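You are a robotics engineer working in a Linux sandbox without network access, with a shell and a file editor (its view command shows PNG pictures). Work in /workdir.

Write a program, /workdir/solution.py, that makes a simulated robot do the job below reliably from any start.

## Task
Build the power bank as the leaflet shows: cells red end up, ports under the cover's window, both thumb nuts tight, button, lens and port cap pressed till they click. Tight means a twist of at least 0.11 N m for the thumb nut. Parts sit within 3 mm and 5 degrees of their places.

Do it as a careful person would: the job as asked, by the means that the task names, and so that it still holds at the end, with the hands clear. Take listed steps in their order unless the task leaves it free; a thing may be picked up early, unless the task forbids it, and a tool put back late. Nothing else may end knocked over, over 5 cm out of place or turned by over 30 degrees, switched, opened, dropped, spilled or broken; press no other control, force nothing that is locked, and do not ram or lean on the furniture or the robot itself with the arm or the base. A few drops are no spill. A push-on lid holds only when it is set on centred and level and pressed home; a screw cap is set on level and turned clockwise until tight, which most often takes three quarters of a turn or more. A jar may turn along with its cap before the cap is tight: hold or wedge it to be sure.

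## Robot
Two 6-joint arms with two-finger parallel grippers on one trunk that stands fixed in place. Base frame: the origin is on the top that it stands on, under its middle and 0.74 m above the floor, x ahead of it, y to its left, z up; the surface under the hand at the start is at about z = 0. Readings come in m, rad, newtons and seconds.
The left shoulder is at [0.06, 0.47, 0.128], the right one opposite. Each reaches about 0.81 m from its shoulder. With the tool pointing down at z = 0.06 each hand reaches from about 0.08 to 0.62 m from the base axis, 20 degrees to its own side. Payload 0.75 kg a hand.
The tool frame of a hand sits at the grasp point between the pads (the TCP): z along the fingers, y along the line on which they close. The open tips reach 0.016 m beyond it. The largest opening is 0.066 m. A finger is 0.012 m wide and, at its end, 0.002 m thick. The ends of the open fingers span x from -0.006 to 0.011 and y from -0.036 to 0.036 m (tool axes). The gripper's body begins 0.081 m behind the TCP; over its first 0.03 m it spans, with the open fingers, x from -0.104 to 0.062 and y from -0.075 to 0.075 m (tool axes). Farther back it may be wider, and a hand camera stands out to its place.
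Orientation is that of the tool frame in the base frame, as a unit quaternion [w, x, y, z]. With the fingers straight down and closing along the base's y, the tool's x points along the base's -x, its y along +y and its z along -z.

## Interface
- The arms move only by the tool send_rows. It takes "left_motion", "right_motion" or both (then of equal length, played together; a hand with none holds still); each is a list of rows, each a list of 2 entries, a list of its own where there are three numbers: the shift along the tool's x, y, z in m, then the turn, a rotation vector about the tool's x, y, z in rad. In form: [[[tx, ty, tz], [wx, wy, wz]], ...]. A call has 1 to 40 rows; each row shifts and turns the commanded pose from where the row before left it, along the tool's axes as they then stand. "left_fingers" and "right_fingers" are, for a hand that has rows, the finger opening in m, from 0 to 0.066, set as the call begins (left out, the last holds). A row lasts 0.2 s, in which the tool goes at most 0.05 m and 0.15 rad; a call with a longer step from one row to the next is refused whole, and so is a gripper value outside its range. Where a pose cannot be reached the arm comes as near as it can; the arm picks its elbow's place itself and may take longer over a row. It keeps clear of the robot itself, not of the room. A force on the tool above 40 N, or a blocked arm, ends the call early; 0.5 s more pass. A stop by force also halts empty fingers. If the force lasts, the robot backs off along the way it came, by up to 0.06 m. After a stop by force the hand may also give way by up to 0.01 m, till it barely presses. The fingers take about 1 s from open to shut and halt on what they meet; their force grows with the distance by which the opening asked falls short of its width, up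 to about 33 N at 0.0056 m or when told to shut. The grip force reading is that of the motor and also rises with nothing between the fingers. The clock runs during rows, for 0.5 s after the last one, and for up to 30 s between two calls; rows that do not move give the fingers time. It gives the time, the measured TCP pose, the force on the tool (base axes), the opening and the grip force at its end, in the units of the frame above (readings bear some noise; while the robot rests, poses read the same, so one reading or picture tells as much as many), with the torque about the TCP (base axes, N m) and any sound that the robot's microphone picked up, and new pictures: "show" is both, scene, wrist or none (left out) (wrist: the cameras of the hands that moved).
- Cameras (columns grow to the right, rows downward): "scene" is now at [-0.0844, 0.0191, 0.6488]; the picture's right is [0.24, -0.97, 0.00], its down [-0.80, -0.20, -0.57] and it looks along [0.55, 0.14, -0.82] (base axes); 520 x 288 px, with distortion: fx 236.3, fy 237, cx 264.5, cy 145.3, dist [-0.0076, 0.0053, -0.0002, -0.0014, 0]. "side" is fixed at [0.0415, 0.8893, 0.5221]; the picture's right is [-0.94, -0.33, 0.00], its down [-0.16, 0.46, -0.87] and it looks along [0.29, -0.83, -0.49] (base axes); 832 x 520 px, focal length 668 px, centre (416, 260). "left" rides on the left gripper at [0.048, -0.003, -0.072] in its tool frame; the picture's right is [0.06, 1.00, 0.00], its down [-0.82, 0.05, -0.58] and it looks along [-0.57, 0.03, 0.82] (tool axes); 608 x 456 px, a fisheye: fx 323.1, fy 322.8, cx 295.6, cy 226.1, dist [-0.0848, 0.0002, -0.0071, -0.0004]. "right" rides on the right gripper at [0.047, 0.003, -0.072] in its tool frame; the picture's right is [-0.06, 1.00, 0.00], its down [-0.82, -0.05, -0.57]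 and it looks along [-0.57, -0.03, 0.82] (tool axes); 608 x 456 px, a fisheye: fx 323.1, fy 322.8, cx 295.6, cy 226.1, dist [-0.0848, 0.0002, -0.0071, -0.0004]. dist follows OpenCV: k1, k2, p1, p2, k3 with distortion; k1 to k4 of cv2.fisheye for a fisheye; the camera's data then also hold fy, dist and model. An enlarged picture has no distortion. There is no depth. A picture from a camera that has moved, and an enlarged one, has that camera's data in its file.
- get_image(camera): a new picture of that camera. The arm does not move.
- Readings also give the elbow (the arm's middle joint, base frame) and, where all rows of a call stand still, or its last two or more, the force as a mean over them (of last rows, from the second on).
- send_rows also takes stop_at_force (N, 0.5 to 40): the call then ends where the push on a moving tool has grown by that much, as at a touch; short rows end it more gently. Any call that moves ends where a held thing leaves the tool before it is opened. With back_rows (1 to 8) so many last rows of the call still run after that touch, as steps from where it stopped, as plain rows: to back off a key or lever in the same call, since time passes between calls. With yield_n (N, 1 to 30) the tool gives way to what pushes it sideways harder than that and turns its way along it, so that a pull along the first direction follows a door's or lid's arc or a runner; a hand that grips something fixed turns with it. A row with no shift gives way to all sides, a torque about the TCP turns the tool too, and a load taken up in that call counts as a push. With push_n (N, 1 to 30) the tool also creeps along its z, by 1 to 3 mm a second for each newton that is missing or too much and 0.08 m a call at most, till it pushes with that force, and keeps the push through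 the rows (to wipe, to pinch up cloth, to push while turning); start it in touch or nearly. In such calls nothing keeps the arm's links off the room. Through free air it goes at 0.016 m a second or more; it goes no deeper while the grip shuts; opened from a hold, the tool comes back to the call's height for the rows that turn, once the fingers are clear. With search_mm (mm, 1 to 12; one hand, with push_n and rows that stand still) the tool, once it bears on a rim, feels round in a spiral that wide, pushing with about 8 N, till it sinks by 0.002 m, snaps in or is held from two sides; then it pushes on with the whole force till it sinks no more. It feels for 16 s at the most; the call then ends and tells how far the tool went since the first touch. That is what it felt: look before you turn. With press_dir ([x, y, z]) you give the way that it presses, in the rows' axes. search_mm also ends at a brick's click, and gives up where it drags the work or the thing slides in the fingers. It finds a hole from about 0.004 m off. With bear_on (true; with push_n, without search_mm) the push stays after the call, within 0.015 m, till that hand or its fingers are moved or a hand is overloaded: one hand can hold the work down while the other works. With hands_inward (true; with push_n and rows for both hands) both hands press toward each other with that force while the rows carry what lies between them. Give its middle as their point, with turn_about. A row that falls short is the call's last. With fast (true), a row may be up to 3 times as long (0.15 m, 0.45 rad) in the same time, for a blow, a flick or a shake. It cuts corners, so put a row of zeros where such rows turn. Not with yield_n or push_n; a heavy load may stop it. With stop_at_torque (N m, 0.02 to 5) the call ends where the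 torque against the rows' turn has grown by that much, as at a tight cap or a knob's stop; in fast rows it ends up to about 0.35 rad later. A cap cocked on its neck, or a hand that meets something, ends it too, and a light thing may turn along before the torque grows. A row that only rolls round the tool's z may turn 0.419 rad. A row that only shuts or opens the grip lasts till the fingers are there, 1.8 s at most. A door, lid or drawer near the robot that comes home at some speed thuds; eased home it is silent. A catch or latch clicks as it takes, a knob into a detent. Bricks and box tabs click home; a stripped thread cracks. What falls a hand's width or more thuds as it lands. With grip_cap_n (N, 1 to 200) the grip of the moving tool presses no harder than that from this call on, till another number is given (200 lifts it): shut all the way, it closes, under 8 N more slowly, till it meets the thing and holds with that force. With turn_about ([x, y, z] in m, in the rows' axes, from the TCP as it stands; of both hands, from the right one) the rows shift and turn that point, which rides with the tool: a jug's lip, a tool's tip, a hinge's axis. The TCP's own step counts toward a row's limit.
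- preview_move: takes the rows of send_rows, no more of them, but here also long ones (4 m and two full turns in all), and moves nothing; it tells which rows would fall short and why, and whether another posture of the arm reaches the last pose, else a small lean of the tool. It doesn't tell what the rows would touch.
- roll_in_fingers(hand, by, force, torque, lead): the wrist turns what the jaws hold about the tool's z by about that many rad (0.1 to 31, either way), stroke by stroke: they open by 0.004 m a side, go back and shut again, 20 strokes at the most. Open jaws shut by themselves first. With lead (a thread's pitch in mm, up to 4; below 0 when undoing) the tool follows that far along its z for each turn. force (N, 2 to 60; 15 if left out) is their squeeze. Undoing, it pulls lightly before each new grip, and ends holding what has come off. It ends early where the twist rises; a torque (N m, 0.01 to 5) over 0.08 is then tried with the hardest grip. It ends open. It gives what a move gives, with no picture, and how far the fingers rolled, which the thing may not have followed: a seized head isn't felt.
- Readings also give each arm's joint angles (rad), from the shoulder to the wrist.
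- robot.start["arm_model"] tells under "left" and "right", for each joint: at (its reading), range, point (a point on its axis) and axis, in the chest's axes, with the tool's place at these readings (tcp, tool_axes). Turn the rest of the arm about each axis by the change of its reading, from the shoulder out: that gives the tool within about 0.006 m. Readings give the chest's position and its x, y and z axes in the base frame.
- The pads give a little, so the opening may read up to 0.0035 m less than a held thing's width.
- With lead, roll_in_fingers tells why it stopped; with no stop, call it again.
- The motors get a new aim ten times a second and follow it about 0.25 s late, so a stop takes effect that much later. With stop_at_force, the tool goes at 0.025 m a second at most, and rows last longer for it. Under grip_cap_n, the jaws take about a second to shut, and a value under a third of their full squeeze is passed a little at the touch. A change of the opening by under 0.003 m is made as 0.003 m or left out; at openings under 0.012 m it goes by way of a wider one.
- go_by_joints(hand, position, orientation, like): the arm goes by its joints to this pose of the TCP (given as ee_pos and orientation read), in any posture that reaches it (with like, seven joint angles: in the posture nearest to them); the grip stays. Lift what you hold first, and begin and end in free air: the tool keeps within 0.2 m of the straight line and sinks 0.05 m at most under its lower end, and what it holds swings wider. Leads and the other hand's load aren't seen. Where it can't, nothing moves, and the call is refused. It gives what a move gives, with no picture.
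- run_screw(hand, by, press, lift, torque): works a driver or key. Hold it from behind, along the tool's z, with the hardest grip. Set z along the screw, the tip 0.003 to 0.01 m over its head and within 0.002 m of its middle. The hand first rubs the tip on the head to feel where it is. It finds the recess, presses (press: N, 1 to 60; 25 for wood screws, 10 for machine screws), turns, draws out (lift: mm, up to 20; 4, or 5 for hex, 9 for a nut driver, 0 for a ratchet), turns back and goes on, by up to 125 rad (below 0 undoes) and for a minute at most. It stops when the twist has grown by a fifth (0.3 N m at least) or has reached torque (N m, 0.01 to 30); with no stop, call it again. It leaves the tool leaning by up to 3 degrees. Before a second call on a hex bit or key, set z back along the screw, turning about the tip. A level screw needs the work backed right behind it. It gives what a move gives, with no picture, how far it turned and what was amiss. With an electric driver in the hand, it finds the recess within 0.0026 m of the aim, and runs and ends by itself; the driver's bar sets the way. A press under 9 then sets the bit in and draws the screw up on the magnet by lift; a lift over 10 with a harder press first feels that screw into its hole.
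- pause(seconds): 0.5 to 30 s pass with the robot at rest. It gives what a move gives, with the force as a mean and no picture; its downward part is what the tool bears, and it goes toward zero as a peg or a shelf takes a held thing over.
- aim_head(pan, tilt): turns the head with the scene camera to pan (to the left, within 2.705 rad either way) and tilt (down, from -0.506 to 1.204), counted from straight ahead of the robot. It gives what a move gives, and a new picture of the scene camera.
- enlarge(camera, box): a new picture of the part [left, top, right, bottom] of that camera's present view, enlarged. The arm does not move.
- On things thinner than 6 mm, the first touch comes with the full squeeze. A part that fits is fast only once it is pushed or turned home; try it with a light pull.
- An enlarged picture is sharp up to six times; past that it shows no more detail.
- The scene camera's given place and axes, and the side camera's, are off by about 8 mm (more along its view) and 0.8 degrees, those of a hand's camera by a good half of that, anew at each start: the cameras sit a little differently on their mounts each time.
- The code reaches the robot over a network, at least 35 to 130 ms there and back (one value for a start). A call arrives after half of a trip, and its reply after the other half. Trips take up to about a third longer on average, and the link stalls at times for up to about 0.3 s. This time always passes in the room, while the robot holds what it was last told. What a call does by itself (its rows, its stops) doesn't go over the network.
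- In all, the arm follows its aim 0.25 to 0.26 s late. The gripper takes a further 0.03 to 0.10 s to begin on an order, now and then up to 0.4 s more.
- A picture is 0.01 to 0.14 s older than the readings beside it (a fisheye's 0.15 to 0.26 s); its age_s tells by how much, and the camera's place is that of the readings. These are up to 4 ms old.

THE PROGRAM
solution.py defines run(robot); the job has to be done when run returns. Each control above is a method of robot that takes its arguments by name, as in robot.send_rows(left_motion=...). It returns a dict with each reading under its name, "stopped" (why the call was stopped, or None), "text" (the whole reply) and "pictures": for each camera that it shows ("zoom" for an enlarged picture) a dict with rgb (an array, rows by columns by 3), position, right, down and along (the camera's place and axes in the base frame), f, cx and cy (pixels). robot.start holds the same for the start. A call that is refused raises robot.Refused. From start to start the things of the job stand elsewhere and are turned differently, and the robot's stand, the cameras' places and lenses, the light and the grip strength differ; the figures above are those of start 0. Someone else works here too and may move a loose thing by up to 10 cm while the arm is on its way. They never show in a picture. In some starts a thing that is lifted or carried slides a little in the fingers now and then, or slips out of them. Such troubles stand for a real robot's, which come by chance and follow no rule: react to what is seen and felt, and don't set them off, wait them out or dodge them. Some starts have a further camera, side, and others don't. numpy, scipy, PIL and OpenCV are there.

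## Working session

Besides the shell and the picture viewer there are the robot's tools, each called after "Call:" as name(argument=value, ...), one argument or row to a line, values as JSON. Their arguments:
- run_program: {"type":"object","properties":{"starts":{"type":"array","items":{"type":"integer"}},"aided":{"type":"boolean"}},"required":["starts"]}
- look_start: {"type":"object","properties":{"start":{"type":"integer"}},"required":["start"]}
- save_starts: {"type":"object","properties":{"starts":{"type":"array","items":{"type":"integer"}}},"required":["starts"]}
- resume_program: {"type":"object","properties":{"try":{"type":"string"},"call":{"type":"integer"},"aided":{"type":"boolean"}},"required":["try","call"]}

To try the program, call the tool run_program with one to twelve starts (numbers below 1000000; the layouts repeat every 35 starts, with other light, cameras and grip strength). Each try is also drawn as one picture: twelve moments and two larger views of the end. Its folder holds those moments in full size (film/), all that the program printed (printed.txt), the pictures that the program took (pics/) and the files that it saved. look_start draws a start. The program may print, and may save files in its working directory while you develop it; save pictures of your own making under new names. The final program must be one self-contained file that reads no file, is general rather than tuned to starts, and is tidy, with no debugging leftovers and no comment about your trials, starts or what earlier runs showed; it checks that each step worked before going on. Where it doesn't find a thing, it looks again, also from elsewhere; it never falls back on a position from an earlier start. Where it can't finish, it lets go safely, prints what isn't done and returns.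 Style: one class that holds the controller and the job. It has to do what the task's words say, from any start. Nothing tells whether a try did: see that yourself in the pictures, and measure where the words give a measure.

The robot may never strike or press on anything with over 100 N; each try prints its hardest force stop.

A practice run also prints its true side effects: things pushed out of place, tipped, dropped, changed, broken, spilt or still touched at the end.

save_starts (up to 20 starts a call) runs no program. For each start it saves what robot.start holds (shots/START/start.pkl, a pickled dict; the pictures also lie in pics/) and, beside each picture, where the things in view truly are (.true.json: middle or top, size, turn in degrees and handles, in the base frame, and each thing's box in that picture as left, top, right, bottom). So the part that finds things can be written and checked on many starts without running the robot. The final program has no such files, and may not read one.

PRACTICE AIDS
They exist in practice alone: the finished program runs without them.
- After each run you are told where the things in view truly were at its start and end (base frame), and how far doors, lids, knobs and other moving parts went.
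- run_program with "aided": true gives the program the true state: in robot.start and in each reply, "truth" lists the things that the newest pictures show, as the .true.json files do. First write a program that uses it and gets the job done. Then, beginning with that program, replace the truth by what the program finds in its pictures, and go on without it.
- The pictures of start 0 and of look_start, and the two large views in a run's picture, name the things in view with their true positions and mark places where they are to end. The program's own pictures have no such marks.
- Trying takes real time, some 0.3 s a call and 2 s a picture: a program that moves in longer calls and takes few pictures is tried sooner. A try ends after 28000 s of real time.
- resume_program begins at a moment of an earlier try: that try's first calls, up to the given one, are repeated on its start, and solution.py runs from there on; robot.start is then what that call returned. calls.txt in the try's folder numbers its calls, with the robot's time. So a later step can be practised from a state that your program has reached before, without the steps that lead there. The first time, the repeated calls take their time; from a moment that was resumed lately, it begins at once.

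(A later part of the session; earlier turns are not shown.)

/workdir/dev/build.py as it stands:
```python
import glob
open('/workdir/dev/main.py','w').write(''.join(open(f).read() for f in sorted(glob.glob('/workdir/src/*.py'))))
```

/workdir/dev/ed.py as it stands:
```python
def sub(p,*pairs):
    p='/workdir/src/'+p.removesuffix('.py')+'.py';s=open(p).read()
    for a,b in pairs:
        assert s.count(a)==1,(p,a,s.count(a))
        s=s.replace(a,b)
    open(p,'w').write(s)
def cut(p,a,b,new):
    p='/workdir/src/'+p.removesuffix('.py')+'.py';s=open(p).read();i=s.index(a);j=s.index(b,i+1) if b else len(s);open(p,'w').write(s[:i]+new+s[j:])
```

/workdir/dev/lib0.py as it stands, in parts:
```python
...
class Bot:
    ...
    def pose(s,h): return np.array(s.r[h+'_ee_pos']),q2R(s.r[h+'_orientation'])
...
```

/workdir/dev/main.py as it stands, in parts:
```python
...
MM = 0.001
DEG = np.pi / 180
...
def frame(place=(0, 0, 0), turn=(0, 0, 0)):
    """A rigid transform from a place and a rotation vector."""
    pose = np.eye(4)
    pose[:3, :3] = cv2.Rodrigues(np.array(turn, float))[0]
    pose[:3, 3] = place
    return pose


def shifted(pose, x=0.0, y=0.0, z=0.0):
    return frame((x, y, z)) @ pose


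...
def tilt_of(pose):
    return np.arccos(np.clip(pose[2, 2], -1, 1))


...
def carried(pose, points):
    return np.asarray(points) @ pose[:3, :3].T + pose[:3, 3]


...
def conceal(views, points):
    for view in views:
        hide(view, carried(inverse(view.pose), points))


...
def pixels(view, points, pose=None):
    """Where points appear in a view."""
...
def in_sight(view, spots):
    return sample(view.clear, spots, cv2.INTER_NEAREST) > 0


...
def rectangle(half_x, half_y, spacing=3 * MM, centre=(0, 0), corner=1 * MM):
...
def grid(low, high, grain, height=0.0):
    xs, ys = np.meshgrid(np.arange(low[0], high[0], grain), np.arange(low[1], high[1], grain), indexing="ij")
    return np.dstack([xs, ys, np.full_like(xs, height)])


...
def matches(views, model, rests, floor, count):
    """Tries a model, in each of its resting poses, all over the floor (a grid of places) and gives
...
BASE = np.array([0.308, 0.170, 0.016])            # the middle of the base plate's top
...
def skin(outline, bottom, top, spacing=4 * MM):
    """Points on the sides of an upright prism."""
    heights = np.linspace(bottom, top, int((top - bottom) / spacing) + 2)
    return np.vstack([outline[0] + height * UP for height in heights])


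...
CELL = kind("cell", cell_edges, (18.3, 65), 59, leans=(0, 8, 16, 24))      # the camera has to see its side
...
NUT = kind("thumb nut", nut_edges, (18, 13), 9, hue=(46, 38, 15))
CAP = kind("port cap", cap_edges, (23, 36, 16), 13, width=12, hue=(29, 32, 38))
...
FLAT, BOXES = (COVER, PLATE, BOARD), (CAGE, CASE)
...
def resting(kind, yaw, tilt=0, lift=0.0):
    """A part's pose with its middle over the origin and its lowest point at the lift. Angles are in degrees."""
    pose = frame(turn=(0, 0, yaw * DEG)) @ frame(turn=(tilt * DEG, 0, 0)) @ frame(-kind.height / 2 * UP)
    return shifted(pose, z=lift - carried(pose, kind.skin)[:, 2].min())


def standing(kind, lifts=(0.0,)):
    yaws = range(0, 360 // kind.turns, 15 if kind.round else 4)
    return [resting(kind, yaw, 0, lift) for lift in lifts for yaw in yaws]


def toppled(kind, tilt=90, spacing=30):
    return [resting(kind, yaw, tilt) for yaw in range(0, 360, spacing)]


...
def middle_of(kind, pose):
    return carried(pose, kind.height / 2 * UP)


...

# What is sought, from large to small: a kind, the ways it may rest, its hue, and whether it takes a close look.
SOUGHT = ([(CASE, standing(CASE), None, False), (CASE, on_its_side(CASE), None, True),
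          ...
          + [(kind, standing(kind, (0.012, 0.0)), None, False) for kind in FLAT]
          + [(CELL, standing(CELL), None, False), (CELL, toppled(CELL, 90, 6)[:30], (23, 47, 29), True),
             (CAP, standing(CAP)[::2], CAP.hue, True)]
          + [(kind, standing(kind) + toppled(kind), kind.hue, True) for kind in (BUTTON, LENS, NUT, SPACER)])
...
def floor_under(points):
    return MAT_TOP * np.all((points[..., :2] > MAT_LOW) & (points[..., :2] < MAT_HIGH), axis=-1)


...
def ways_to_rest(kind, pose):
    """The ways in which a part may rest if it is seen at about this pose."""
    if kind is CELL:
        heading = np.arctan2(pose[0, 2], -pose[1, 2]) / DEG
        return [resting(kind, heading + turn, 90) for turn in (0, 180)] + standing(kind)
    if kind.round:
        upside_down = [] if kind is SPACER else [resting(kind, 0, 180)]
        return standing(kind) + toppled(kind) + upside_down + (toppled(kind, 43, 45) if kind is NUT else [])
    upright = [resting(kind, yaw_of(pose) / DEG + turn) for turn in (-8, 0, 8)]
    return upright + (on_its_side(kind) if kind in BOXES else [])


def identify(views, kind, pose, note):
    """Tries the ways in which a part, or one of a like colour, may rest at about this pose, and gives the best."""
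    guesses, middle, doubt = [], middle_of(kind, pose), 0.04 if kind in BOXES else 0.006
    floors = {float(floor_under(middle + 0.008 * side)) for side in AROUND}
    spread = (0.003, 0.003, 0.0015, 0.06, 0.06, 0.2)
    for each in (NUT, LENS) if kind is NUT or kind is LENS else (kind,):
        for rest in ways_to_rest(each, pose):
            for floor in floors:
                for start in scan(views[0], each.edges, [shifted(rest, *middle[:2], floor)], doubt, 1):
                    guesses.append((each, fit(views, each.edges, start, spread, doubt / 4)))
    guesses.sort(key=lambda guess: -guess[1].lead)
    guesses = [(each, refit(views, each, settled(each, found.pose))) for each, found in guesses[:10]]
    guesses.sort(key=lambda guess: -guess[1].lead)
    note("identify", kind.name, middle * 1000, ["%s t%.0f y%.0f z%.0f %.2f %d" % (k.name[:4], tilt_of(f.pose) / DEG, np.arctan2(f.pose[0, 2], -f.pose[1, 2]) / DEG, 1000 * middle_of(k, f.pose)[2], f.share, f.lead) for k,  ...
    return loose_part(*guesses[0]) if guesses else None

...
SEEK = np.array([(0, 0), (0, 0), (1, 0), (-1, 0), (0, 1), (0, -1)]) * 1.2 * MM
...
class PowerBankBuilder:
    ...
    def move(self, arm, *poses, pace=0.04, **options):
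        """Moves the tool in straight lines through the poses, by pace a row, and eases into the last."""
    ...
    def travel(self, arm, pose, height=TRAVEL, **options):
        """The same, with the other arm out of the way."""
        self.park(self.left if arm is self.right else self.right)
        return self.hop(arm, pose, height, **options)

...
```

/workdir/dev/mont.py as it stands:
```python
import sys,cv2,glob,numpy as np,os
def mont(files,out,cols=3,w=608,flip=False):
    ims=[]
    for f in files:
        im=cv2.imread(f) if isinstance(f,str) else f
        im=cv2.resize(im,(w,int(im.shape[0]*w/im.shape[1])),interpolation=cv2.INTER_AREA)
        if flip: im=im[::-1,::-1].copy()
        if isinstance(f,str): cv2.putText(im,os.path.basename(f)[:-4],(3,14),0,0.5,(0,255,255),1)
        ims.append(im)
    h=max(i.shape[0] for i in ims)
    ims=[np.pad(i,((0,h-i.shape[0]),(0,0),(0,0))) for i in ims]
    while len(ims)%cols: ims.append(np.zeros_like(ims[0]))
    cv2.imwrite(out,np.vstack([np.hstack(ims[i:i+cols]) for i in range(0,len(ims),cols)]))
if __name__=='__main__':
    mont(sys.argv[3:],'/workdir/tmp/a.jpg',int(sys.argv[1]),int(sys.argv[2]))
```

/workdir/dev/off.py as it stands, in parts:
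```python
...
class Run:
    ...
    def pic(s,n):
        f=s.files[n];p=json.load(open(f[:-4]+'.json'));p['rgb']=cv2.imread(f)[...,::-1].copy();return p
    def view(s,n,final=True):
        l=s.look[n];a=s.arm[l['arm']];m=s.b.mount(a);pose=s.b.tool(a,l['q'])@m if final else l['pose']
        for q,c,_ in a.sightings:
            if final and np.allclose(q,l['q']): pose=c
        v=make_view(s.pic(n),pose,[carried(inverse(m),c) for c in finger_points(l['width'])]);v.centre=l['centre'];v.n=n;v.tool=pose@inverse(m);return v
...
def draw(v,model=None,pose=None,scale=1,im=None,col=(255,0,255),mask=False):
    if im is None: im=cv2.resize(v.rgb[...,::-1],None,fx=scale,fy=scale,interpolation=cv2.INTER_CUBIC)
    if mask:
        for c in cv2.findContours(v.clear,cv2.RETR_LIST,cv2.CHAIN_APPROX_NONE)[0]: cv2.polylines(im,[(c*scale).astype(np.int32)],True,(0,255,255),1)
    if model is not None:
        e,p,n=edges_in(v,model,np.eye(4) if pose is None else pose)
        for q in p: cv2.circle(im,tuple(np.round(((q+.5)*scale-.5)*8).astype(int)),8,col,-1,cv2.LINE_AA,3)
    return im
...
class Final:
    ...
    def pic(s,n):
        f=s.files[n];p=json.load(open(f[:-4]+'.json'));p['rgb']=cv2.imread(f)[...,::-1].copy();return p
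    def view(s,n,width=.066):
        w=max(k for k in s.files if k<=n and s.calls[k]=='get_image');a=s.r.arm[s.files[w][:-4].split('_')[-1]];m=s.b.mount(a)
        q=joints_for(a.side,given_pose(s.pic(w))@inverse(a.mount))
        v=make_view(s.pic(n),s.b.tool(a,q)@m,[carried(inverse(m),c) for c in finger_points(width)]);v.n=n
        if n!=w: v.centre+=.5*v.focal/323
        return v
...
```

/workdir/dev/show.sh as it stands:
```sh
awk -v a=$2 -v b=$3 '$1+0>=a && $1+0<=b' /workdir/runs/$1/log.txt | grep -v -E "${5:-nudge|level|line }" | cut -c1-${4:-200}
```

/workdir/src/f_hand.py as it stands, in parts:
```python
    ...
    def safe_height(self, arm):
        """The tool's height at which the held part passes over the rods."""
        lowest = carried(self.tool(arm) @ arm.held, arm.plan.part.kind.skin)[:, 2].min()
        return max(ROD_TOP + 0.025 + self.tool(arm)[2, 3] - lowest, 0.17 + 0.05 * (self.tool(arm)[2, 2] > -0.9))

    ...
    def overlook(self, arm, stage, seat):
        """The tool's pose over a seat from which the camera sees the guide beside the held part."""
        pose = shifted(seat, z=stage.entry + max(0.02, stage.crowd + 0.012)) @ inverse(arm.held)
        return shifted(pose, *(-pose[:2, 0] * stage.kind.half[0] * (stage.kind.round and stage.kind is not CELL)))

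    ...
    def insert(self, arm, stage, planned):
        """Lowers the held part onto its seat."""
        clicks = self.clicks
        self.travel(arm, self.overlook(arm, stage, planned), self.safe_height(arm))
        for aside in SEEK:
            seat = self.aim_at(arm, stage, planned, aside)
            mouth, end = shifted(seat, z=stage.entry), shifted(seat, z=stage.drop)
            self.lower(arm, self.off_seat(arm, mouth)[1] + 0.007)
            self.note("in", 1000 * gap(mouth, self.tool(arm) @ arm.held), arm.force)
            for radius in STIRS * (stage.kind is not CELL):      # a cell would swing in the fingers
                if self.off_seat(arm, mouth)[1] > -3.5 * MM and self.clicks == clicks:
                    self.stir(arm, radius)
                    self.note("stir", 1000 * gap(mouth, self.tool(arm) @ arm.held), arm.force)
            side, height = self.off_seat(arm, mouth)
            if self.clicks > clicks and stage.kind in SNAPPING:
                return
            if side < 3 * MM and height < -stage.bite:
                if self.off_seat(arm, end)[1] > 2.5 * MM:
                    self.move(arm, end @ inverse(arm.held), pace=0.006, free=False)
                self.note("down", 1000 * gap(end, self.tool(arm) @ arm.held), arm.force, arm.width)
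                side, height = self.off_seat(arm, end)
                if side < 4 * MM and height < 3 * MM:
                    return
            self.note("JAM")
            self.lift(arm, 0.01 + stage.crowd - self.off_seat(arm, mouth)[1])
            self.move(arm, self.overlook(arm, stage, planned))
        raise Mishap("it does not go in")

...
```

```bash
cd /workdir; sh dev/show.sh 065_start143 744 1300 160 | grep -E "PLAN|MISHAP|JAM|DROP|Stopped|built" | head -60; cat runs/065_start143/printed.txt | tail; sh dev/show.sh 065_start145 1080 1520 400 | grep -v identify | head -60
```

```text
783 PLAN left plate fit 4.4 alpha 0 [252.06  10.07  20.3 ] [307.19 171.25  80.92] tilts 0 0
812 PLAN left spacer fit 2.9 alpha 8 [ 328.86 -102.98    8.  ] [307.13 223.35  85.03] tilts 8 8
823 DROP spacer 0 [ 328.83 -105.26   40.2 ]
823 MISHAP dropped
888 PLAN left spacer fit 2.6 alpha 8 [ 327.68 -105.15    8.  ] [307.13 223.35  85.03] tilts 8 8
920 PLAN right spacer shift 1.2 alpha 0 [ 336.69 -147.91    0.  ] [360. -70.   8.] tilts 0 0
941 PLAN left spacer fit 4.3 alpha 8 [360.67 -69.14   8.  ] [307.36 119.26  84.95] tilts 8 8
970 PLAN left board fit 5.1 alpha 0 [331.03  10.48  19.66] [307.42 171.02  97.01] tilts 0 0
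997 PLAN left case fit 5.1 alpha 0 [413.11 405.13   8.  ] [307.26 171.    15.92] tilts 0 0
1007 DROP case 0 [412.6  405.21  76.32]
1007 MISHAP dropped
1047 PLAN left case fit 5.1 alpha 0 [412.26 408.59   8.  ] [307.26 171.    15.92] tilts 0 0
1076 PLAN left cover fit 4.8 alpha 0 [417.96  10.17  19.79] [307.29 171.04 115.43] tilts 0 0
1103 PLAN right thumb nut shift 4.9 alpha 0 [ 263.94 -127.22    8.  ] [290. -50.   8.] tilts 0 0
1108 MISHAP it is no longer where it was seen
1159 PLAN left thumb nut fit 4.4 alpha 0 [246.14 -47.05   8.  ] [306.2  223.14 118.09] tilts 0 0
1171 DROP thumb nut 0.34944650653337805 [271.44  45.01 153.01]
1171 MISHAP dropped
1266 PLAN right thumb nut shift 2.8 alpha 58 [ 397.42 -144.24    8.89] [370.79   8.64   9.31] tilts 32 44
1299 PLAN left thumb nut fit 4.5 alpha 0 [372.28   9.12   8.  ] [306.2  223.14 118.09] tilts 0 0
3 cell  f0.0>cell(300 340 40 t0)
7 cell  f0.0>cell(300 340 40 t0),thum(264 -127 14 t0)
8 cell  f0.0>cell(262 235 17 t90)
9 plate  jam jam jam jam jam jam [735 it does not go in]
10 spacer  f0.0>thum(264 -127 14 t0),spac(328 -105 14 t0)
13 case  f0.0>case(412 409 54 t0)
15 thumb nut  [1108 nger where it was seen] f0.3>thum(324 85 17 t90)
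17 button  f0.3>butt(384 -111 14 t180)
19 port cap  f0.5>port(366 166 16 t0)
fitted 20 cpu 255.9 clock 2874 calls 1869
1084 held board [-0.01 -0.05 -0.15  6.81  0.5  -6.88] 0.87 from plan [-0.01 -0.04 -1.99  6.78  0.43 -6.92]
1089 in [ 0.37 -0.03 -6.27  8.78 10.02  0.98] [-4.3  6.   0.1]
1090 down [ 0.81 -0.36  1.43 -2.42 -2.2  -2.62] [ 1.5 -1.4  5.4] 0.0428
1096 stack [ 0.51 -0.51 -0.01 -0.   -0.   12.08] 1.0 48
1096 inspect board [ 0.09  0.13  0.65  7.41 -5.43  2.53] 0.8
1096 PLAN left case fit 5.1 alpha 0 [414.71 405.32   8.  ] [308.51 169.49  15.99] tilts 0 0
1100 measure case [ 0.32 -0.08  0.18  0.5  -1.02  2.23] 0.99 1.0
1105 at grip [ 0.22 -0.07  0.76  5.85 -4.76 -2.3 ]
1106 shut 0.0578 [ 0.78 -0.06  0.76  6.62 -1.25 -1.13]
1108 MISHAP it slipped out of the fingers
1148 mat [ 0.48  0.01  0.02  0.64 -0.06  0.11] 0.9
1173 survey cover 418 10 23 y0 t0; port cap 374 192 16 y137 t0; button 431 -92 14 y180 t0; lens 385 98 14 y180 t0; thumb nut 305 -127 14 y180 t0; thumb nut 361 -150 7 y-2 t9
1177 stack [ 0.59 -0.28 -0.1  -0.   -0.   12.8 ] 1.0 48
1177 inspect case [ -1.1   -1.53  -1.15 -37.05  16.59 -18.97] 0.28
1181 stack [ 0.55 -1.06 -0.12  0.   -0.   11.31] 1.0 48
1181 inspect case [-0.31  0.31  6.44 10.83 -8.21  0.27] 0.14
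1181 MISHAP it is not to be seen
1263 mat [ 0.36 -0.01  0.02  0.53 -0.08  0.14] 0.89
1288 survey cover 419 10 22 y-0 t0; port cap 374 192 16 y137 t0; button 431 -92 14 y180 t0; lens 385 98 14 y180 t0; thumb nut 305 -127 14 y180 t0; thumb nut 361 -150 7 y-2 t9
1292 stack [ 0.46 -0.34 -0.1   0.   -0.   11.56] 1.0 48
1292 inspect case [ -0.74  -1.11  -2.67 -38.25  20.5  -19.36] 0.28
1296 stack [ 0.81 -0.7  -0.15  0.01 -0.   11.29] 1.0 48
1296 inspect case [  0.95   0.12  -0.12  15.16 -13.21   0.31] 0.16
1296 MISHAP it is not to be seen
1378 mat [ 0.35 -0.04  0.    0.57 -0.13  0.1 ] 0.88
1403 survey cover 418 10 22 y-0 t0; port cap 374 192 16 y137 t0; button 431 -92 14 y180 t0; lens 385 98 14 y180 t0; thumb nut 305 -127 14 y180 t0; thumb nut 361 -150 7 y-2 t9
1407 stack [ 0.37 -0.4  -0.16  0.01 -0.   14.78] 1.0 48
1407 inspect case [ -1.09  -1.62  -1.39 -33.26  20.08 -17.55] 0.28
1411 stack [ 0.43 -0.89 -0.21  0.01 -0.   10.27] 1.0 48
1411 inspect case [ 0.89  0.06 -1.42 15.18 -9.69  0.18] 0.14
1411 MISHAP it is not to be seen
1494 mat [ 0.27  0.02  0.1   0.65 -0.15  0.19] 0.89
1511 survey case 473 404 53 y1 t64; cover 418 10 22 y-0 t0; port cap 374 192 16 y137 t0; button 431 -92 14 y180 t0; lens 385 98 14 y180 t0; thumb nut 305 -127 14 y180 t0; thumb nut 361 -150 7 y-2 t9
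1511 MISHAP there is no room for the fingers
```

```bash
cd /workdir; cat dev/pm.py; tail -20 runs/065_start145/printed.txt | cut -c1-300; cd dev; python3 - <<'E'
from off import *
r=Run('065_start145')
ns=[l['n'] for l in r.looks if 1108<l['n']<1150 and l['box'] is None]
print(ns)
ims=[r.pic(n)['rgb'][...,::-1] for n in ns[:6]]
cv2.imwrite('/workdir/tmp/a.jpg',np.vstack([np.hstack(ims[:3]),np.hstack(ims[3:6])]))
E
```

```text
"""pm.py RUN cols width calls... : montage of the pictures at these call numbers (of calls.txt); 'a-b' ranges; for final-file runs."""
import sys,glob,os;sys.path.insert(0,'/workdir/dev')
import cv2
from mont import mont
d='/workdir/runs/'+sys.argv[1]
ns=[int(l.split()[0]) for l in open(d+'/calls.txt') if l.split()[-1] in('get_image','enlarge','aim_head')]
fs=sorted(glob.glob(d+'/pics/*.png'),key=lambda f:int(os.path.basename(f).split('_')[0]));F=dict(zip(ns[::-1],fs[::-1]))
want=[]
for a in sys.argv[4:]:
    lo,hi=(a.split('-')+[a])[:2];want+=[n for n in ns if int(lo)<=n<=int(hi)]
ims=[]
for n in want:
    im=cv2.imread(F[n]);cv2.putText(im,str(n),(3,32),0,1.1,(0,255,255),2);ims.append(im)
mont(ims,'/workdir/tmp/a.jpg',int(sys.argv[2]),int(sys.argv[3]));print([(n,os.path.basename(F[n])) for n in want])
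3 cell  f0.7>cell(275 298 17 t90),cell(328 279 17 t90)
4 cell  f0.0>cell(305 363 17 t90)
7 cell  [614 d does not get over it] [687 d does not get over it]
9 plate  f0.0>plat(251 12 22 t0)
13 case  [1108 ped out of the fingers] [1181 it is not to be seen] [1296 it is not to be seen] [1411 it is not to be seen] [1511 o room for the fingers] FAILED
fitted 13 cpu 254.5 clock 2190 calls 1512
[1114, 1117, 1120, 1123, 1126, 1129, 1132, 1135, 1138, 1142, 1145, 1148]
```

View /workdir/tmp/a.jpg

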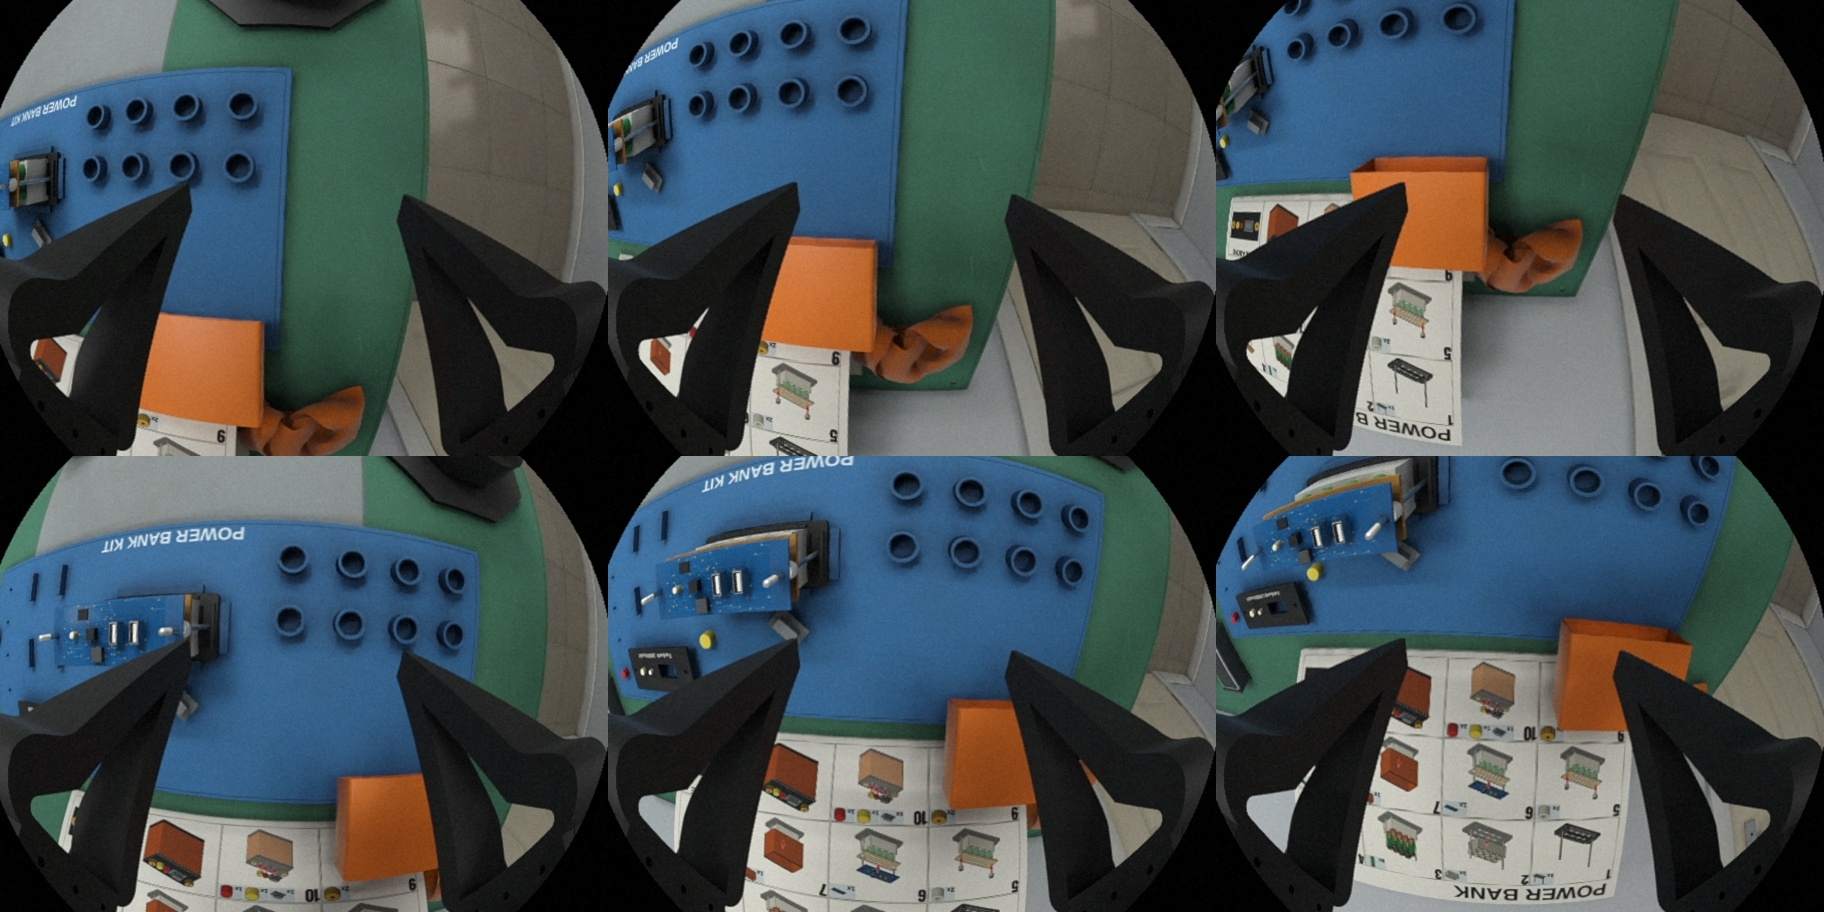

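```bash
cd /workdir/dev; python3 - <<'E'
from ed import *
sub('f_hand',("""        self.travel(arm, self.overlook(arm, stage, planned), self.safe_height(arm))
        for aside in SEEK:
""","""        for aside in SEEK:
            self.travel(arm, self.overlook(arm, stage, planned), self.safe_height(arm))
"""),("""            self.move(arm, self.overlook(arm, stage, planned))
""",""))
E
cd ..; python3 dev/build.py; for s in 140 142 144 141; do cat runs/065_start$s/printed.txt | cut -c1-300; done; ls runs/065_start140; cat dev/t60.py
```

```text
2 cell  f0.3>cell(342 309 17 t90)
4 cell  f0.0>
5 cell  f0.0>cell(301 259 17 t90)
6 cell  [634 rs did not close on it]
8 cell  [926 it is not to be seen] [981 it is not to be seen] [1081 it is not to be seen] [1172 it is not to be seen] [1264 it is not to be seen] FAILED
9 plate  f0.4>plat(285 62 19 t19) [1332 rs did not close on it] [1435 rs did not close on it] [1540 rs did not close on it] [1644 rs did not close on it] FAILED
fitted 9 cpu 281.4 clock 2390 calls 1647
0 cage  f0.4>cage(423 269 28 t0)
1 cell  f0.1>
4 cell  f0.8>cell(367 323 17 t90)
7 cell  [717 it is not to be seen] [782 it is not to be seen] [893 it is not to be seen] [1003 it is not to be seen] [1114 it is not to be seen] FAILED
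8 cell  [1122 it is not to be seen] [1187 it is not to be seen] [1286 it is not to be seen] [1385 it is not to be seen] [1484 it is not to be seen] FAILED
fitted 8 cpu 212.6 clock 2127 calls 1485
1 cell  f0.0>cell(244 391 40 t0)
2 cell  f0.5>cell(330 292 17 t90)
3 cell  f0.5>cell(218 310 17 t90)
7 cell  f0.8>cell(162 316 9 t90)
8 cell  [829 it is not to be seen] [884 it is not to be seen] [984 it is not to be seen] [1083 it is not to be seen] [1182 it is not to be seen] FAILED
14 cover  f0.0>cove(418 11 22 t0)
15 thumb nut  f0.8>thum(295 -76 17 t90)
19 port cap  f0.0>port(463 120 16 t0)
fitted 20 cpu 224.6 clock 3007 calls 1972
1 cell  [199 ped out of the fingers]
4 cell  f0.0>cell(359 483 16 t78)
7 cell  [564 d does not get over it] [629 rs did not close on it]
8 cell  f0.7>cell(372 231 17 t90) [862 ped out of the fingers] [966 it is not to be seen] jam jam jam
9 plate  f0.1>plat(254 20 22 t0)
19 port cap  f0.0>port(437 99 16 t0)
fitted 20 cpu 247.6 clock 2793 calls 1837
calls.txt
ck_0.pkl
ck_1.pkl
ck_2.pkl
ck_3.pkl
ck_4.pkl
ck_5.pkl
ck_6.pkl
ck_7.pkl
ck_8.pkl
ck_d2.pkl
ck_d4.pkl
ck_d5.pkl
ck_d9.pkl
dev.pkl
film
film.png
log.txt
pics
printed.txt
solution.py
from off import *
n,d=Un(open(f'/workdir/runs/{sys.argv[1]}/ck_{sys.argv[2]}.pkl','rb')).load();b=PowerBankBuilder.__new__(PowerBankBuilder);b.__dict__.update(d);b.note=print
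kind=[k for k in KINDS.values() if k.name.startswith(sys.argv[3])][0]
st=[s for s in STAGES if s.kind is kind][0];p=[p for p in b.parts if p.kind is st.kind][0];print(1000*p.pose[:3,3],p.pose[:3,:3])
ob=b.obstacles(p.pose,[p]);out=[]
for a in b.arms:
 for g in p.kind.grips:
  for each in p.pose@p.kind.alike:
    T=each@g.pose
    if b.reaches(a,T):
        q=b.joints(a,T)+a.calibration[:6];w=g.width+2*GAPE;c=carried(T,np.vstack([*finger_points(w),HAND_CORNERS]))
        out.append((1000*b.room(a,T,g.width,GAPE,ob),a.side,180-tilt_of(T)/DEG,yaw_of(each)/DEG,b.reaches(a,shifted(T,z=.04)),1000*(c[:,2]-floor_under(c)).min(),1000*before_leaflet(b.leaflet,c).min(),1000*hand_distance(carried(inverse(T),ob),g.width,w).min(),1000*hand_distance(carried(inverse(T),ob),g.width,w-.004).min(),*q))
print('room side lean yaw up floor leaflet hand hand3 q')
for o in sorted(out)[::-1][:10]: print(np.array(o))
t=time.time()
try: pl=b.plan(st,0);print(pl.arm.name,pl.part.kind.name,pl.rating*1000,pl.start[:3,3],pl.end[:3,3],time.time()-t)
except Mishap as m: print(m)
```

```bash
cd /workdir/dev; cat > t91.py <<'E'
from off import *
ims=[]
for run,n0,c in(('065_start140',926,(.233,.339,.03)),('065_start142',1122,(.321,.310,.02)),('065_start144',829,(.279,.399,.02))):
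    r=Run(run);ns=[l['n'] for l in r.looks if n0<l['n']<n0+130 and l['box'] is None];vs=[r.view(n) for n in ns]
    vs=[v for v in vs if in_sight(v,pixels(v,np.array([c])))[0]]
    vs.sort(key=lambda v:np.linalg.norm(v.pose[:3,3]-c))
    for v in vs[:12:3]:
        p=pixels(v,np.array([c]))[0].astype(int);im=cv2.copyMakeBorder(v.rgb[...,::-1],70,70,70,70,0)[p[1]:p[1]+140,p[0]:p[0]+140]
        ims.append(cv2.resize(im,None,fx=3,fy=3,interpolation=cv2.INTER_CUBIC))
mont(ims,'/workdir/tmp/a.jpg',4,400)
E
python3 t91.py; sh show.sh 065_start140 590 700 250 | head -30;  sh show.sh 065_start144 760 890 300 | head -30; sh show.sh 065_start142 1120 1190 300 | head
```

```text
593 measure cell [-0.29  0.47 -0.04  1.61 -4.54  3.85] 1.0 0.99
597 at grip [-0.11 -1.24 -0.01  9.62  2.26 -4.34]
598 shut 0.0166 [-0.16 -1.07  0.07  9.31  2.34 -4.5 ]
603 held cell [-0.01 -0.2  -0.21 -1.86 -3.18 -6.08] 0.94 from plan [ 0.18  0.13  0.23  3.71  6.06 -0.  ]
606 set [ 0.83 -1.49  0.71  5.58 -7.14 -2.89] [-2.7  0.5  2. ]
616 identify cell [250.78 548.43   9.04] ['cell t90 y-120 z9 0.91 148', 'cell t90 y60 z9 0.77 92', 'cell t0 y180 z32 0.12 -135']
620 stack [-0.6   1.43  0.07  0.    0.    3.42] 0.94 48
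620 inspect cell [ 0.34 -1.   10.45  2.87 -4.62 -2.36] 0.13
624 stack [-0.33  0.61  0.13 -0.    0.    0.74] 1.0 48
624 inspect cell [ -0.89   0.46  10.54   7.93 -16.54   2.68] 0.11
624 PLAN left cell shift 1.5 alpha 58 [278.64 532.32   9.04] [310. 550.   0.] tilts 32 58
628 measure cell [ 0.35  0.49  0.24  1.93  3.32 -0.21] 1.0 0.98
633 at grip [ -8.61   8.2  -11.28 -58.38  -4.58  43.4 ]
634 shut 0.0 [ -8.61   8.75 -11.09 -61.23  -4.34  43.14]
634 MISHAP the fingers did not close on it
675 mat [ 0.08  0.03  0.01 -0.19  0.15 -0.  ] 0.87
684 identify cell [249.5  549.5    9.04] ['cell t90 y-120 z9 0.93 156', 'cell t90 y60 z9 0.78 92', 'cell t0 y180 z32 0.11 -133']
684 survey case 413 405 54 y-0 t0; cover 418 10 23 y0 t0; plate 251 10 22 y0 t0; board 331 10 21 y-0 t0; cell 301 259 17 y79 t90; cell 251 548 9 y-120 t90; port cap 376 161 16 y59 t0; button 431 -92 14 y180 t0; lens 431 108 14 y180 t0; thumb nut 423 
688 stack [-0.5   1.33  0.15 -0.    0.    3.04] 0.94 48
688 inspect cell [ 0.2  -0.91 10.19  2.    0.49 -2.3 ] 0.15
692 stack [-0.36  0.67  0.12  0.    0.    0.25] 0.98 48
692 inspect cell [ -0.75   0.43   9.93   7.96 -16.2    2.79] 0.11
692 PLAN left cell shift 4.2 alpha 90 [278.9  532.02   9.04] [221.85 533.75   9.04] tilts 0 0
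697 measure cell [-0.71 -0.04 -0.2  -2.69 -4.59 -1.67] 1.0 0.86
760 at grip [-0.87 -0.17  1.74  5.25 22.1   1.5 ]
761 shut 0.0168 [-0.95 -0.17  1.76  5.65 22.94  1.53]
767 held cell [ -1.57   1.17  -0.6  -13.52  -7.71   0.06] 0.9 from plan [ 0.27 -0.16 -0.1  15.   -4.16  0.01]
771 set [-0.53  0.64 -0.39  2.68  2.67  1.71] [-3.9  3.9  7.5]
783 identify cell [359.6 300.5  40.5] ['cell t0 y180 z40 1.00 222', 'cell t90 y-2 z17 0.05 -161', 'cell t90 y177 z17 0.05 -167']
787 stack [-0.    0.57 -0.11  0.01  0.    3.43] 1.0 48
787 inspect cell [ 0.5  -0.6  10.08 -1.71 11.42 -1.88] 0.08
791 stack [-0.02 -0.11 -0.1   0.01  0.    2.6 ] 1.0 48
791 inspect cell [-0.49 -0.18 12.37 21.24 -9.64  0.84] 0.07
791 PLAN left cell fit 4.4 alpha 24 [360.44 299.88   8.  ] [297.35 180.46  27.9 ] tilts 24 24
795 measure cell [ 0.65  0.28  0.13 -2.96 -4.72 -0.56] 1.0 1.0
800 at grip [-1.81  0.5  -0.78 -5.85 -8.68 20.91]
801 shut 0.0168 [-1.01  0.59 -0.05 -5.13 -3.85 22.56]
806 held cell [ -0.46  -1.11  -0.13 -24.73   8.21   0.03] 0.93 from plan [-1.19  0.78 -0.58 -5.29 25.52 -0.  ]
807 stack [-0.15  0.13 -0.04  0.01  0.    2.42] 1.0 31
814 in [-0.81  0.54 -6.27 10.28  2.32 -7.28] [-2.8  3.3  2.7]
815 down [ 0.56  0.39  1.38  0.45 -5.97 -1.73] [-0.3 -0.9  5.8] 0.0168
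821 stack [-0.15  0.58 -0.12  0.01  0.    4.05] 1.0 48
821 inspect cell [ 0.39 -0.69 -1.01  0.68 -4.37 -1.45] 0.67
825 stack [-0.09  0.6  -0.09  0.01  0.    3.21] 1.0 48
825 inspect cell [ -0.52   0.08   9.05  -5.54 -14.26   0.83] 0.1
829 stack [-0.17 -0.14 -0.1   0.02  0.    1.27] 1.0 48
829 inspect cell [ -0.64   0.71   0.46   0.05 -16.61   1.95] 0.04
829 MISHAP it is not to be seen
867 mat [ 0.06 -0.23 -0.02  0.41 -0.39  0.05] 0.88
876 identify cell [279.5  393.5   17.04] ['cell t90 y57 z22 0.30 -90', 'cell t0 y180 z40 0.18 -114', 'cell t90 y-131 z17 0.08 -150']
876 survey case 413 405 54 y-0 t0; cover 418 10 22 y0 t0; plate 251 10 22 y0 t0; board 331 10 20 y-0 t0; port cap 460 120 16 y15 t0; button 447 -83 14 y180 t0; lens 381 103 14 y180 t0; thumb nut 297 -135 14 y180 t0; thumb nut 390 -125 14 y180 t0; spacer 337 -85 14 y180 t0; spacer 226 -148 6 y180 t0
880 stack [-0.29  0.59 -0.16  0.02  0.    3.93] 0.98 48
880 inspect cell [ -0.55  -0.74  10.18  -3.47 -22.7   -2.67] 0.11
884 stack [-0.   -0.19 -0.11  0.02  0.    2.12] 1.0 48
1122 stack [-0.17  0.42 -0.1   0.02 -0.01  1.19] 1.0 48
1122 inspect cell [ -0.94  -0.12   0.48   0.03 -18.08   2.04] 0.04
1122 MISHAP it is not to be seen
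1159 mat [-0.22 -0.25 -0.07 -0.17 -0.27 -0.  ] 0.87
1168 identify cell [323.   309.5   17.04] ['cell t90 y38 z17 0.31 -54', 'cell t0 y180 z40 0.09 -89', 'cell t90 y-142 z17 0.23 -92']
1177 identify thumb nut [ 419.   -145.      8.89] ['thum t50 y-2 z9 0.75 60', 'thum t51 y-3 z9 0.74 58', 'thum t50 y8 z9 0.69 46', 'thum t99 y69 z10 0.47 -8', 'lens t7 y-140 z11 0.36 -26']
1177 survey case 450 405 54 y17 t0; cover 418 10 22 y0 t0; plate 251 10 22 y-0 t0; board 331 10 20 y-0 t0; port cap 402 158 16 y78 t0; button 430 -92 14 y180 t0; lens 431 108 14 y180 t0; thumb nut 423 -148 9 y-2 t50; thumb nut 209 -76 14 y180 t0; spacer 290 -136 14 y180 t0; spacer 211 -114 14 y180 t
1183 stack [-0.24  0.54 -0.11  0.02 -0.01  2.25] 1.0 48
1183 inspect cell [  0.07   0.79   1.35 -24.83  -4.61  -1.05] 0.09
1187 stack [-0.19  0.05 -0.13  0.03 -0.01  1.34] 0.96 48
```

View /workdir/tmp/a.jpg

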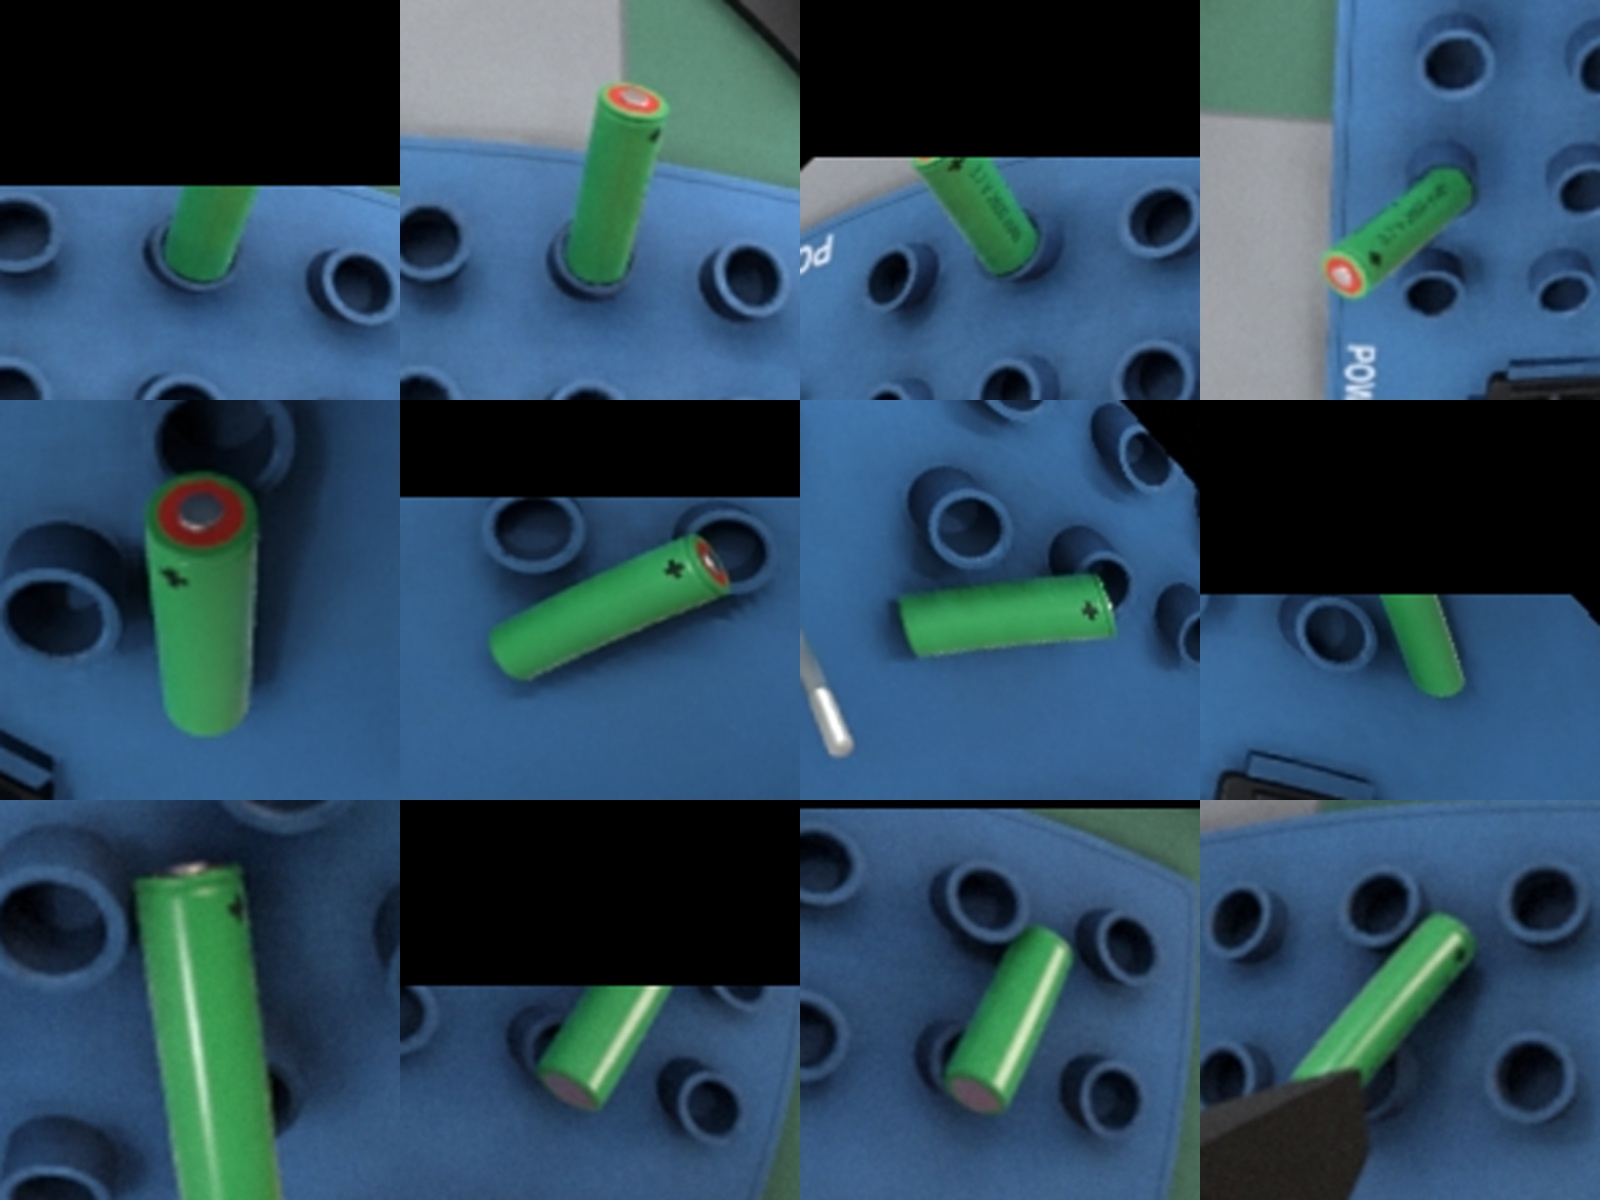

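```bash
cd /workdir/dev; python3 - <<'E'
from ed import *
sub('b_kit',("""def toppled(kind, tilt=90, spacing=30):
    return [resting(kind, yaw, tilt) for yaw in range(0, 360, spacing)]
""","""def toppled(kind, tilt=90, spacing=30, lift=0.0):
    return [resting(kind, yaw, tilt, lift) for yaw in range(0, 360, spacing)]
"""),("""(23, 47, 29), True),
             (CAP,""","""(23, 47, 29), True),
             (CELL, toppled(CELL, 28, 15, 0.008), None, True), (CAP,"""),
("""        return [resting(kind, heading + turn, 90) for turn in (0, 180)] + standing(kind)
""","""        return standing(kind) + [resting(kind, heading + turn, *slant) for turn in (0, 180) for slant in CELL_SLANTS]
"""),
("""    guesses, middle, doubt = [], middle_of(kind, pose), 0.04 if kind in BOXES else 0.006
""","""    guesses, middle, doubt = [], middle_of(kind, pose), 0.04 if kind in BOXES else 0.016 if kind is CELL else 0.006
"""),
("""    spread = (0.003, 0.003, 0.0015, 0.06, 0.06, 0.2)
    for each in (NUT""","""    spread = (0.003, 0.003, 0.0015, 0.06, 0.06, 0.2)
    for each in (NUT"""),
("""# What is sought, from""","""# A cell's tilts, with the lift of its lowest point: it may lean in a socket, or lie on one or on two.
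CELL_SLANTS = ((15, 0.004), (30, 0.008), (45, 0.011), (70, 0), (90, 0), (90, 0.015), (110, 0))

# What is sought, from"""))
E
python3 build.py; cat > t92.py <<'E'
from off import *
def views(r,a,b): return [r.view(l['n']) for l in r.looks if a<l['n']<=b and l['box'] is not None]
for run,a,b,c,h in(('065_start142',1159,1168,(.323,.3095),38),('065_start144',867,876,(.2795,.3935),57),('065_start144',772,783,(.3596,.3005),0),('065_start140',675,684,(.2495,.5495),60)):
    r=Run(run);vs=views(r,a,b);t=time.time()
    p=identify(vs,CELL,shifted(resting(CELL,h,90),*c,.008),print)
    print(len(vs),time.time()-t,p and (middle_of(CELL,p.pose)*1000,tilt_of(p.pose)/DEG))
r=Run('065_start140')
for a,b in((926,968),(981,1070)):
  vs=[r.view(l['n']) for l in r.looks if a<l['n']<=b and l['box'] is None];print(len(vs))
  floor = grid((0.08, -0.28), (0.55, 0.61), 1.5 * MM);floor[..., 2] = floor_under(floor)
  conceal(vs,carried(frame(BASE),skin(rectangle(.03,.062),0,.065,.06)))
  for rests in (toppled(CELL,28,15,.008),toppled(CELL,28,15,.0),standing(CELL)):
    print([(round(float(s),2),(1000*middle_of(CELL,p)).round(),round(np.arctan2(p[0,2],-p[1,2])/DEG)) for s,p in matches(vs,CELL.edges,rests,floor,4)])
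E
python3 t92.py
```

```text
identify cell [323.   309.5   17.04] ['cell t73 y-141 z26 0.85 136', 'cell t73 y-141 z26 0.85 136', 'cell t107 y39 z26 0.82 92', 'cell t90 y41 z30 0.27 -48', 'cell t90 y39 z17 0.31 -54']
2 0.655449628829956 (array([321.37, 309.8 ,  26.26]), np.float64(72.76527278128573))
identify cell [279.5  393.5   17.04] ['cell t63 y60 z31 0.79 93', 'cell t117 y-120 z31 0.74 73', 'cell t17 y59 z48 0.30 -42', 'cell t82 y57 z35 0.38 -61', 'cell t14 y-123 z47 0.22 -64']
2 0.6439690589904785 (array([282.75, 397.61,  30.71]), np.float64(63.21413014147842))
identify cell [359.6  300.5   17.04] ['cell t0 y180 z40 1.00 222', 'cell t0 y180 z40 1.00 222', 'cell t0 y180 z40 1.00 222', 'cell t115 y180 z22 0.10 -95', 'cell t109 y1 z27 0.09 -105']
2 0.6788113117218018 (array([360.44, 299.88,  40.5 ]), np.float64(0.0))
identify cell [249.5  549.5   17.04] ['cell t90 y-120 z9 0.93 156', 'cell t90 y60 z9 0.79 96', 'cell t106 y-120 z18 0.38 -36', 'cell t76 y61 z17 0.31 -58', 'cell t110 y60 z20 0.33 -58']
2 0.6535584926605225 (array([250.82, 548.41,   9.04]), np.float64(90.0))
13
[(0.45, array([ 230., -199.,   41.]), -135), (0.42, array([ 206., -179.,   41.]), 60), (0.42, array([227., 335.,  49.]), -105), (0.42, array([ 235., -187.,   41.]), -90)]
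[(0.5, array([224., 337.,  41.]), -105), (0.46, array([ 238., -182.,   33.]), -90), (0.45, array([ 206., -182.,   33.]), 90), (0.44, array([ 236., -190.,   33.]), -120)]
[(0.48, array([212., 338.,  40.]), 180), (0.39, array([ 220., -185.,   32.]), 180), (0.36, array([251.,  64.,  40.]), 180), (0.36, array([398., 104.,  40.]), 180)]
27
[(0.6, array([229., 334.,  49.]), -105), (0.59, array([227., 346.,  49.]), -60), (0.55, array([215., 323.,  49.]), 180), (0.55, array([205., 349.,  41.]), 45)]
[(0.59, array([230., 337.,  41.]), -105), (0.5, array([229., 347.,  41.]), -60), (0.42, array([200., 341.,  33.]), 90), (0.42, array([208., 353.,  33.]), 30)]
[(0.65, array([215., 340.,  40.]), 180), (0.36, array([391., 461.,  40.]), 180), (0.35, array([ 508., -266.,   32.]), 180), (0.35, array([ 416., -145.,   32.]), 180)]
```

```bash
cd /workdir/dev; cat > t93.py <<'E'
from off import *
def views(r,a,b): return [r.view(l['n']) for l in r.looks if a<l['n']<=b and l['box'] is not None]
ims=[]
for run,a,b,c,h in(('065_start144',867,876,(.2795,.3935),57),('065_start142',1159,1168,(.323,.3095),38),('065_start140',675,684,(.2495,.5495),60)):
    r=Run(run);vs=views(r,a,b);t=time.time()
    p=identify(vs,CELL,shifted(resting(CELL,h,90),*c,.008),print)
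    ims+=[draw(v,CELL.edges,p.pose) for v in vs]
mont(ims,'/workdir/tmp/a.jpg',3,560)
E
python3 t93.py
```

```text
identify cell [279.5  393.5   17.04] ['cell t63 y60 z31 0.79 93', 'cell t117 y-120 z31 0.74 73', 'cell t17 y59 z48 0.30 -42', 'cell t82 y57 z35 0.38 -61', 'cell t14 y-123 z47 0.22 -64']
identify cell [323.   309.5   17.04] ['cell t73 y-141 z26 0.85 136', 'cell t73 y-141 z26 0.85 136', 'cell t107 y39 z26 0.82 92', 'cell t90 y41 z30 0.27 -48', 'cell t90 y39 z17 0.31 -54']
identify cell [249.5  549.5   17.04] ['cell t90 y-120 z9 0.93 156', 'cell t90 y60 z9 0.79 96', 'cell t106 y-120 z18 0.38 -36', 'cell t76 y61 z17 0.31 -58', 'cell t110 y60 z20 0.33 -58']
```

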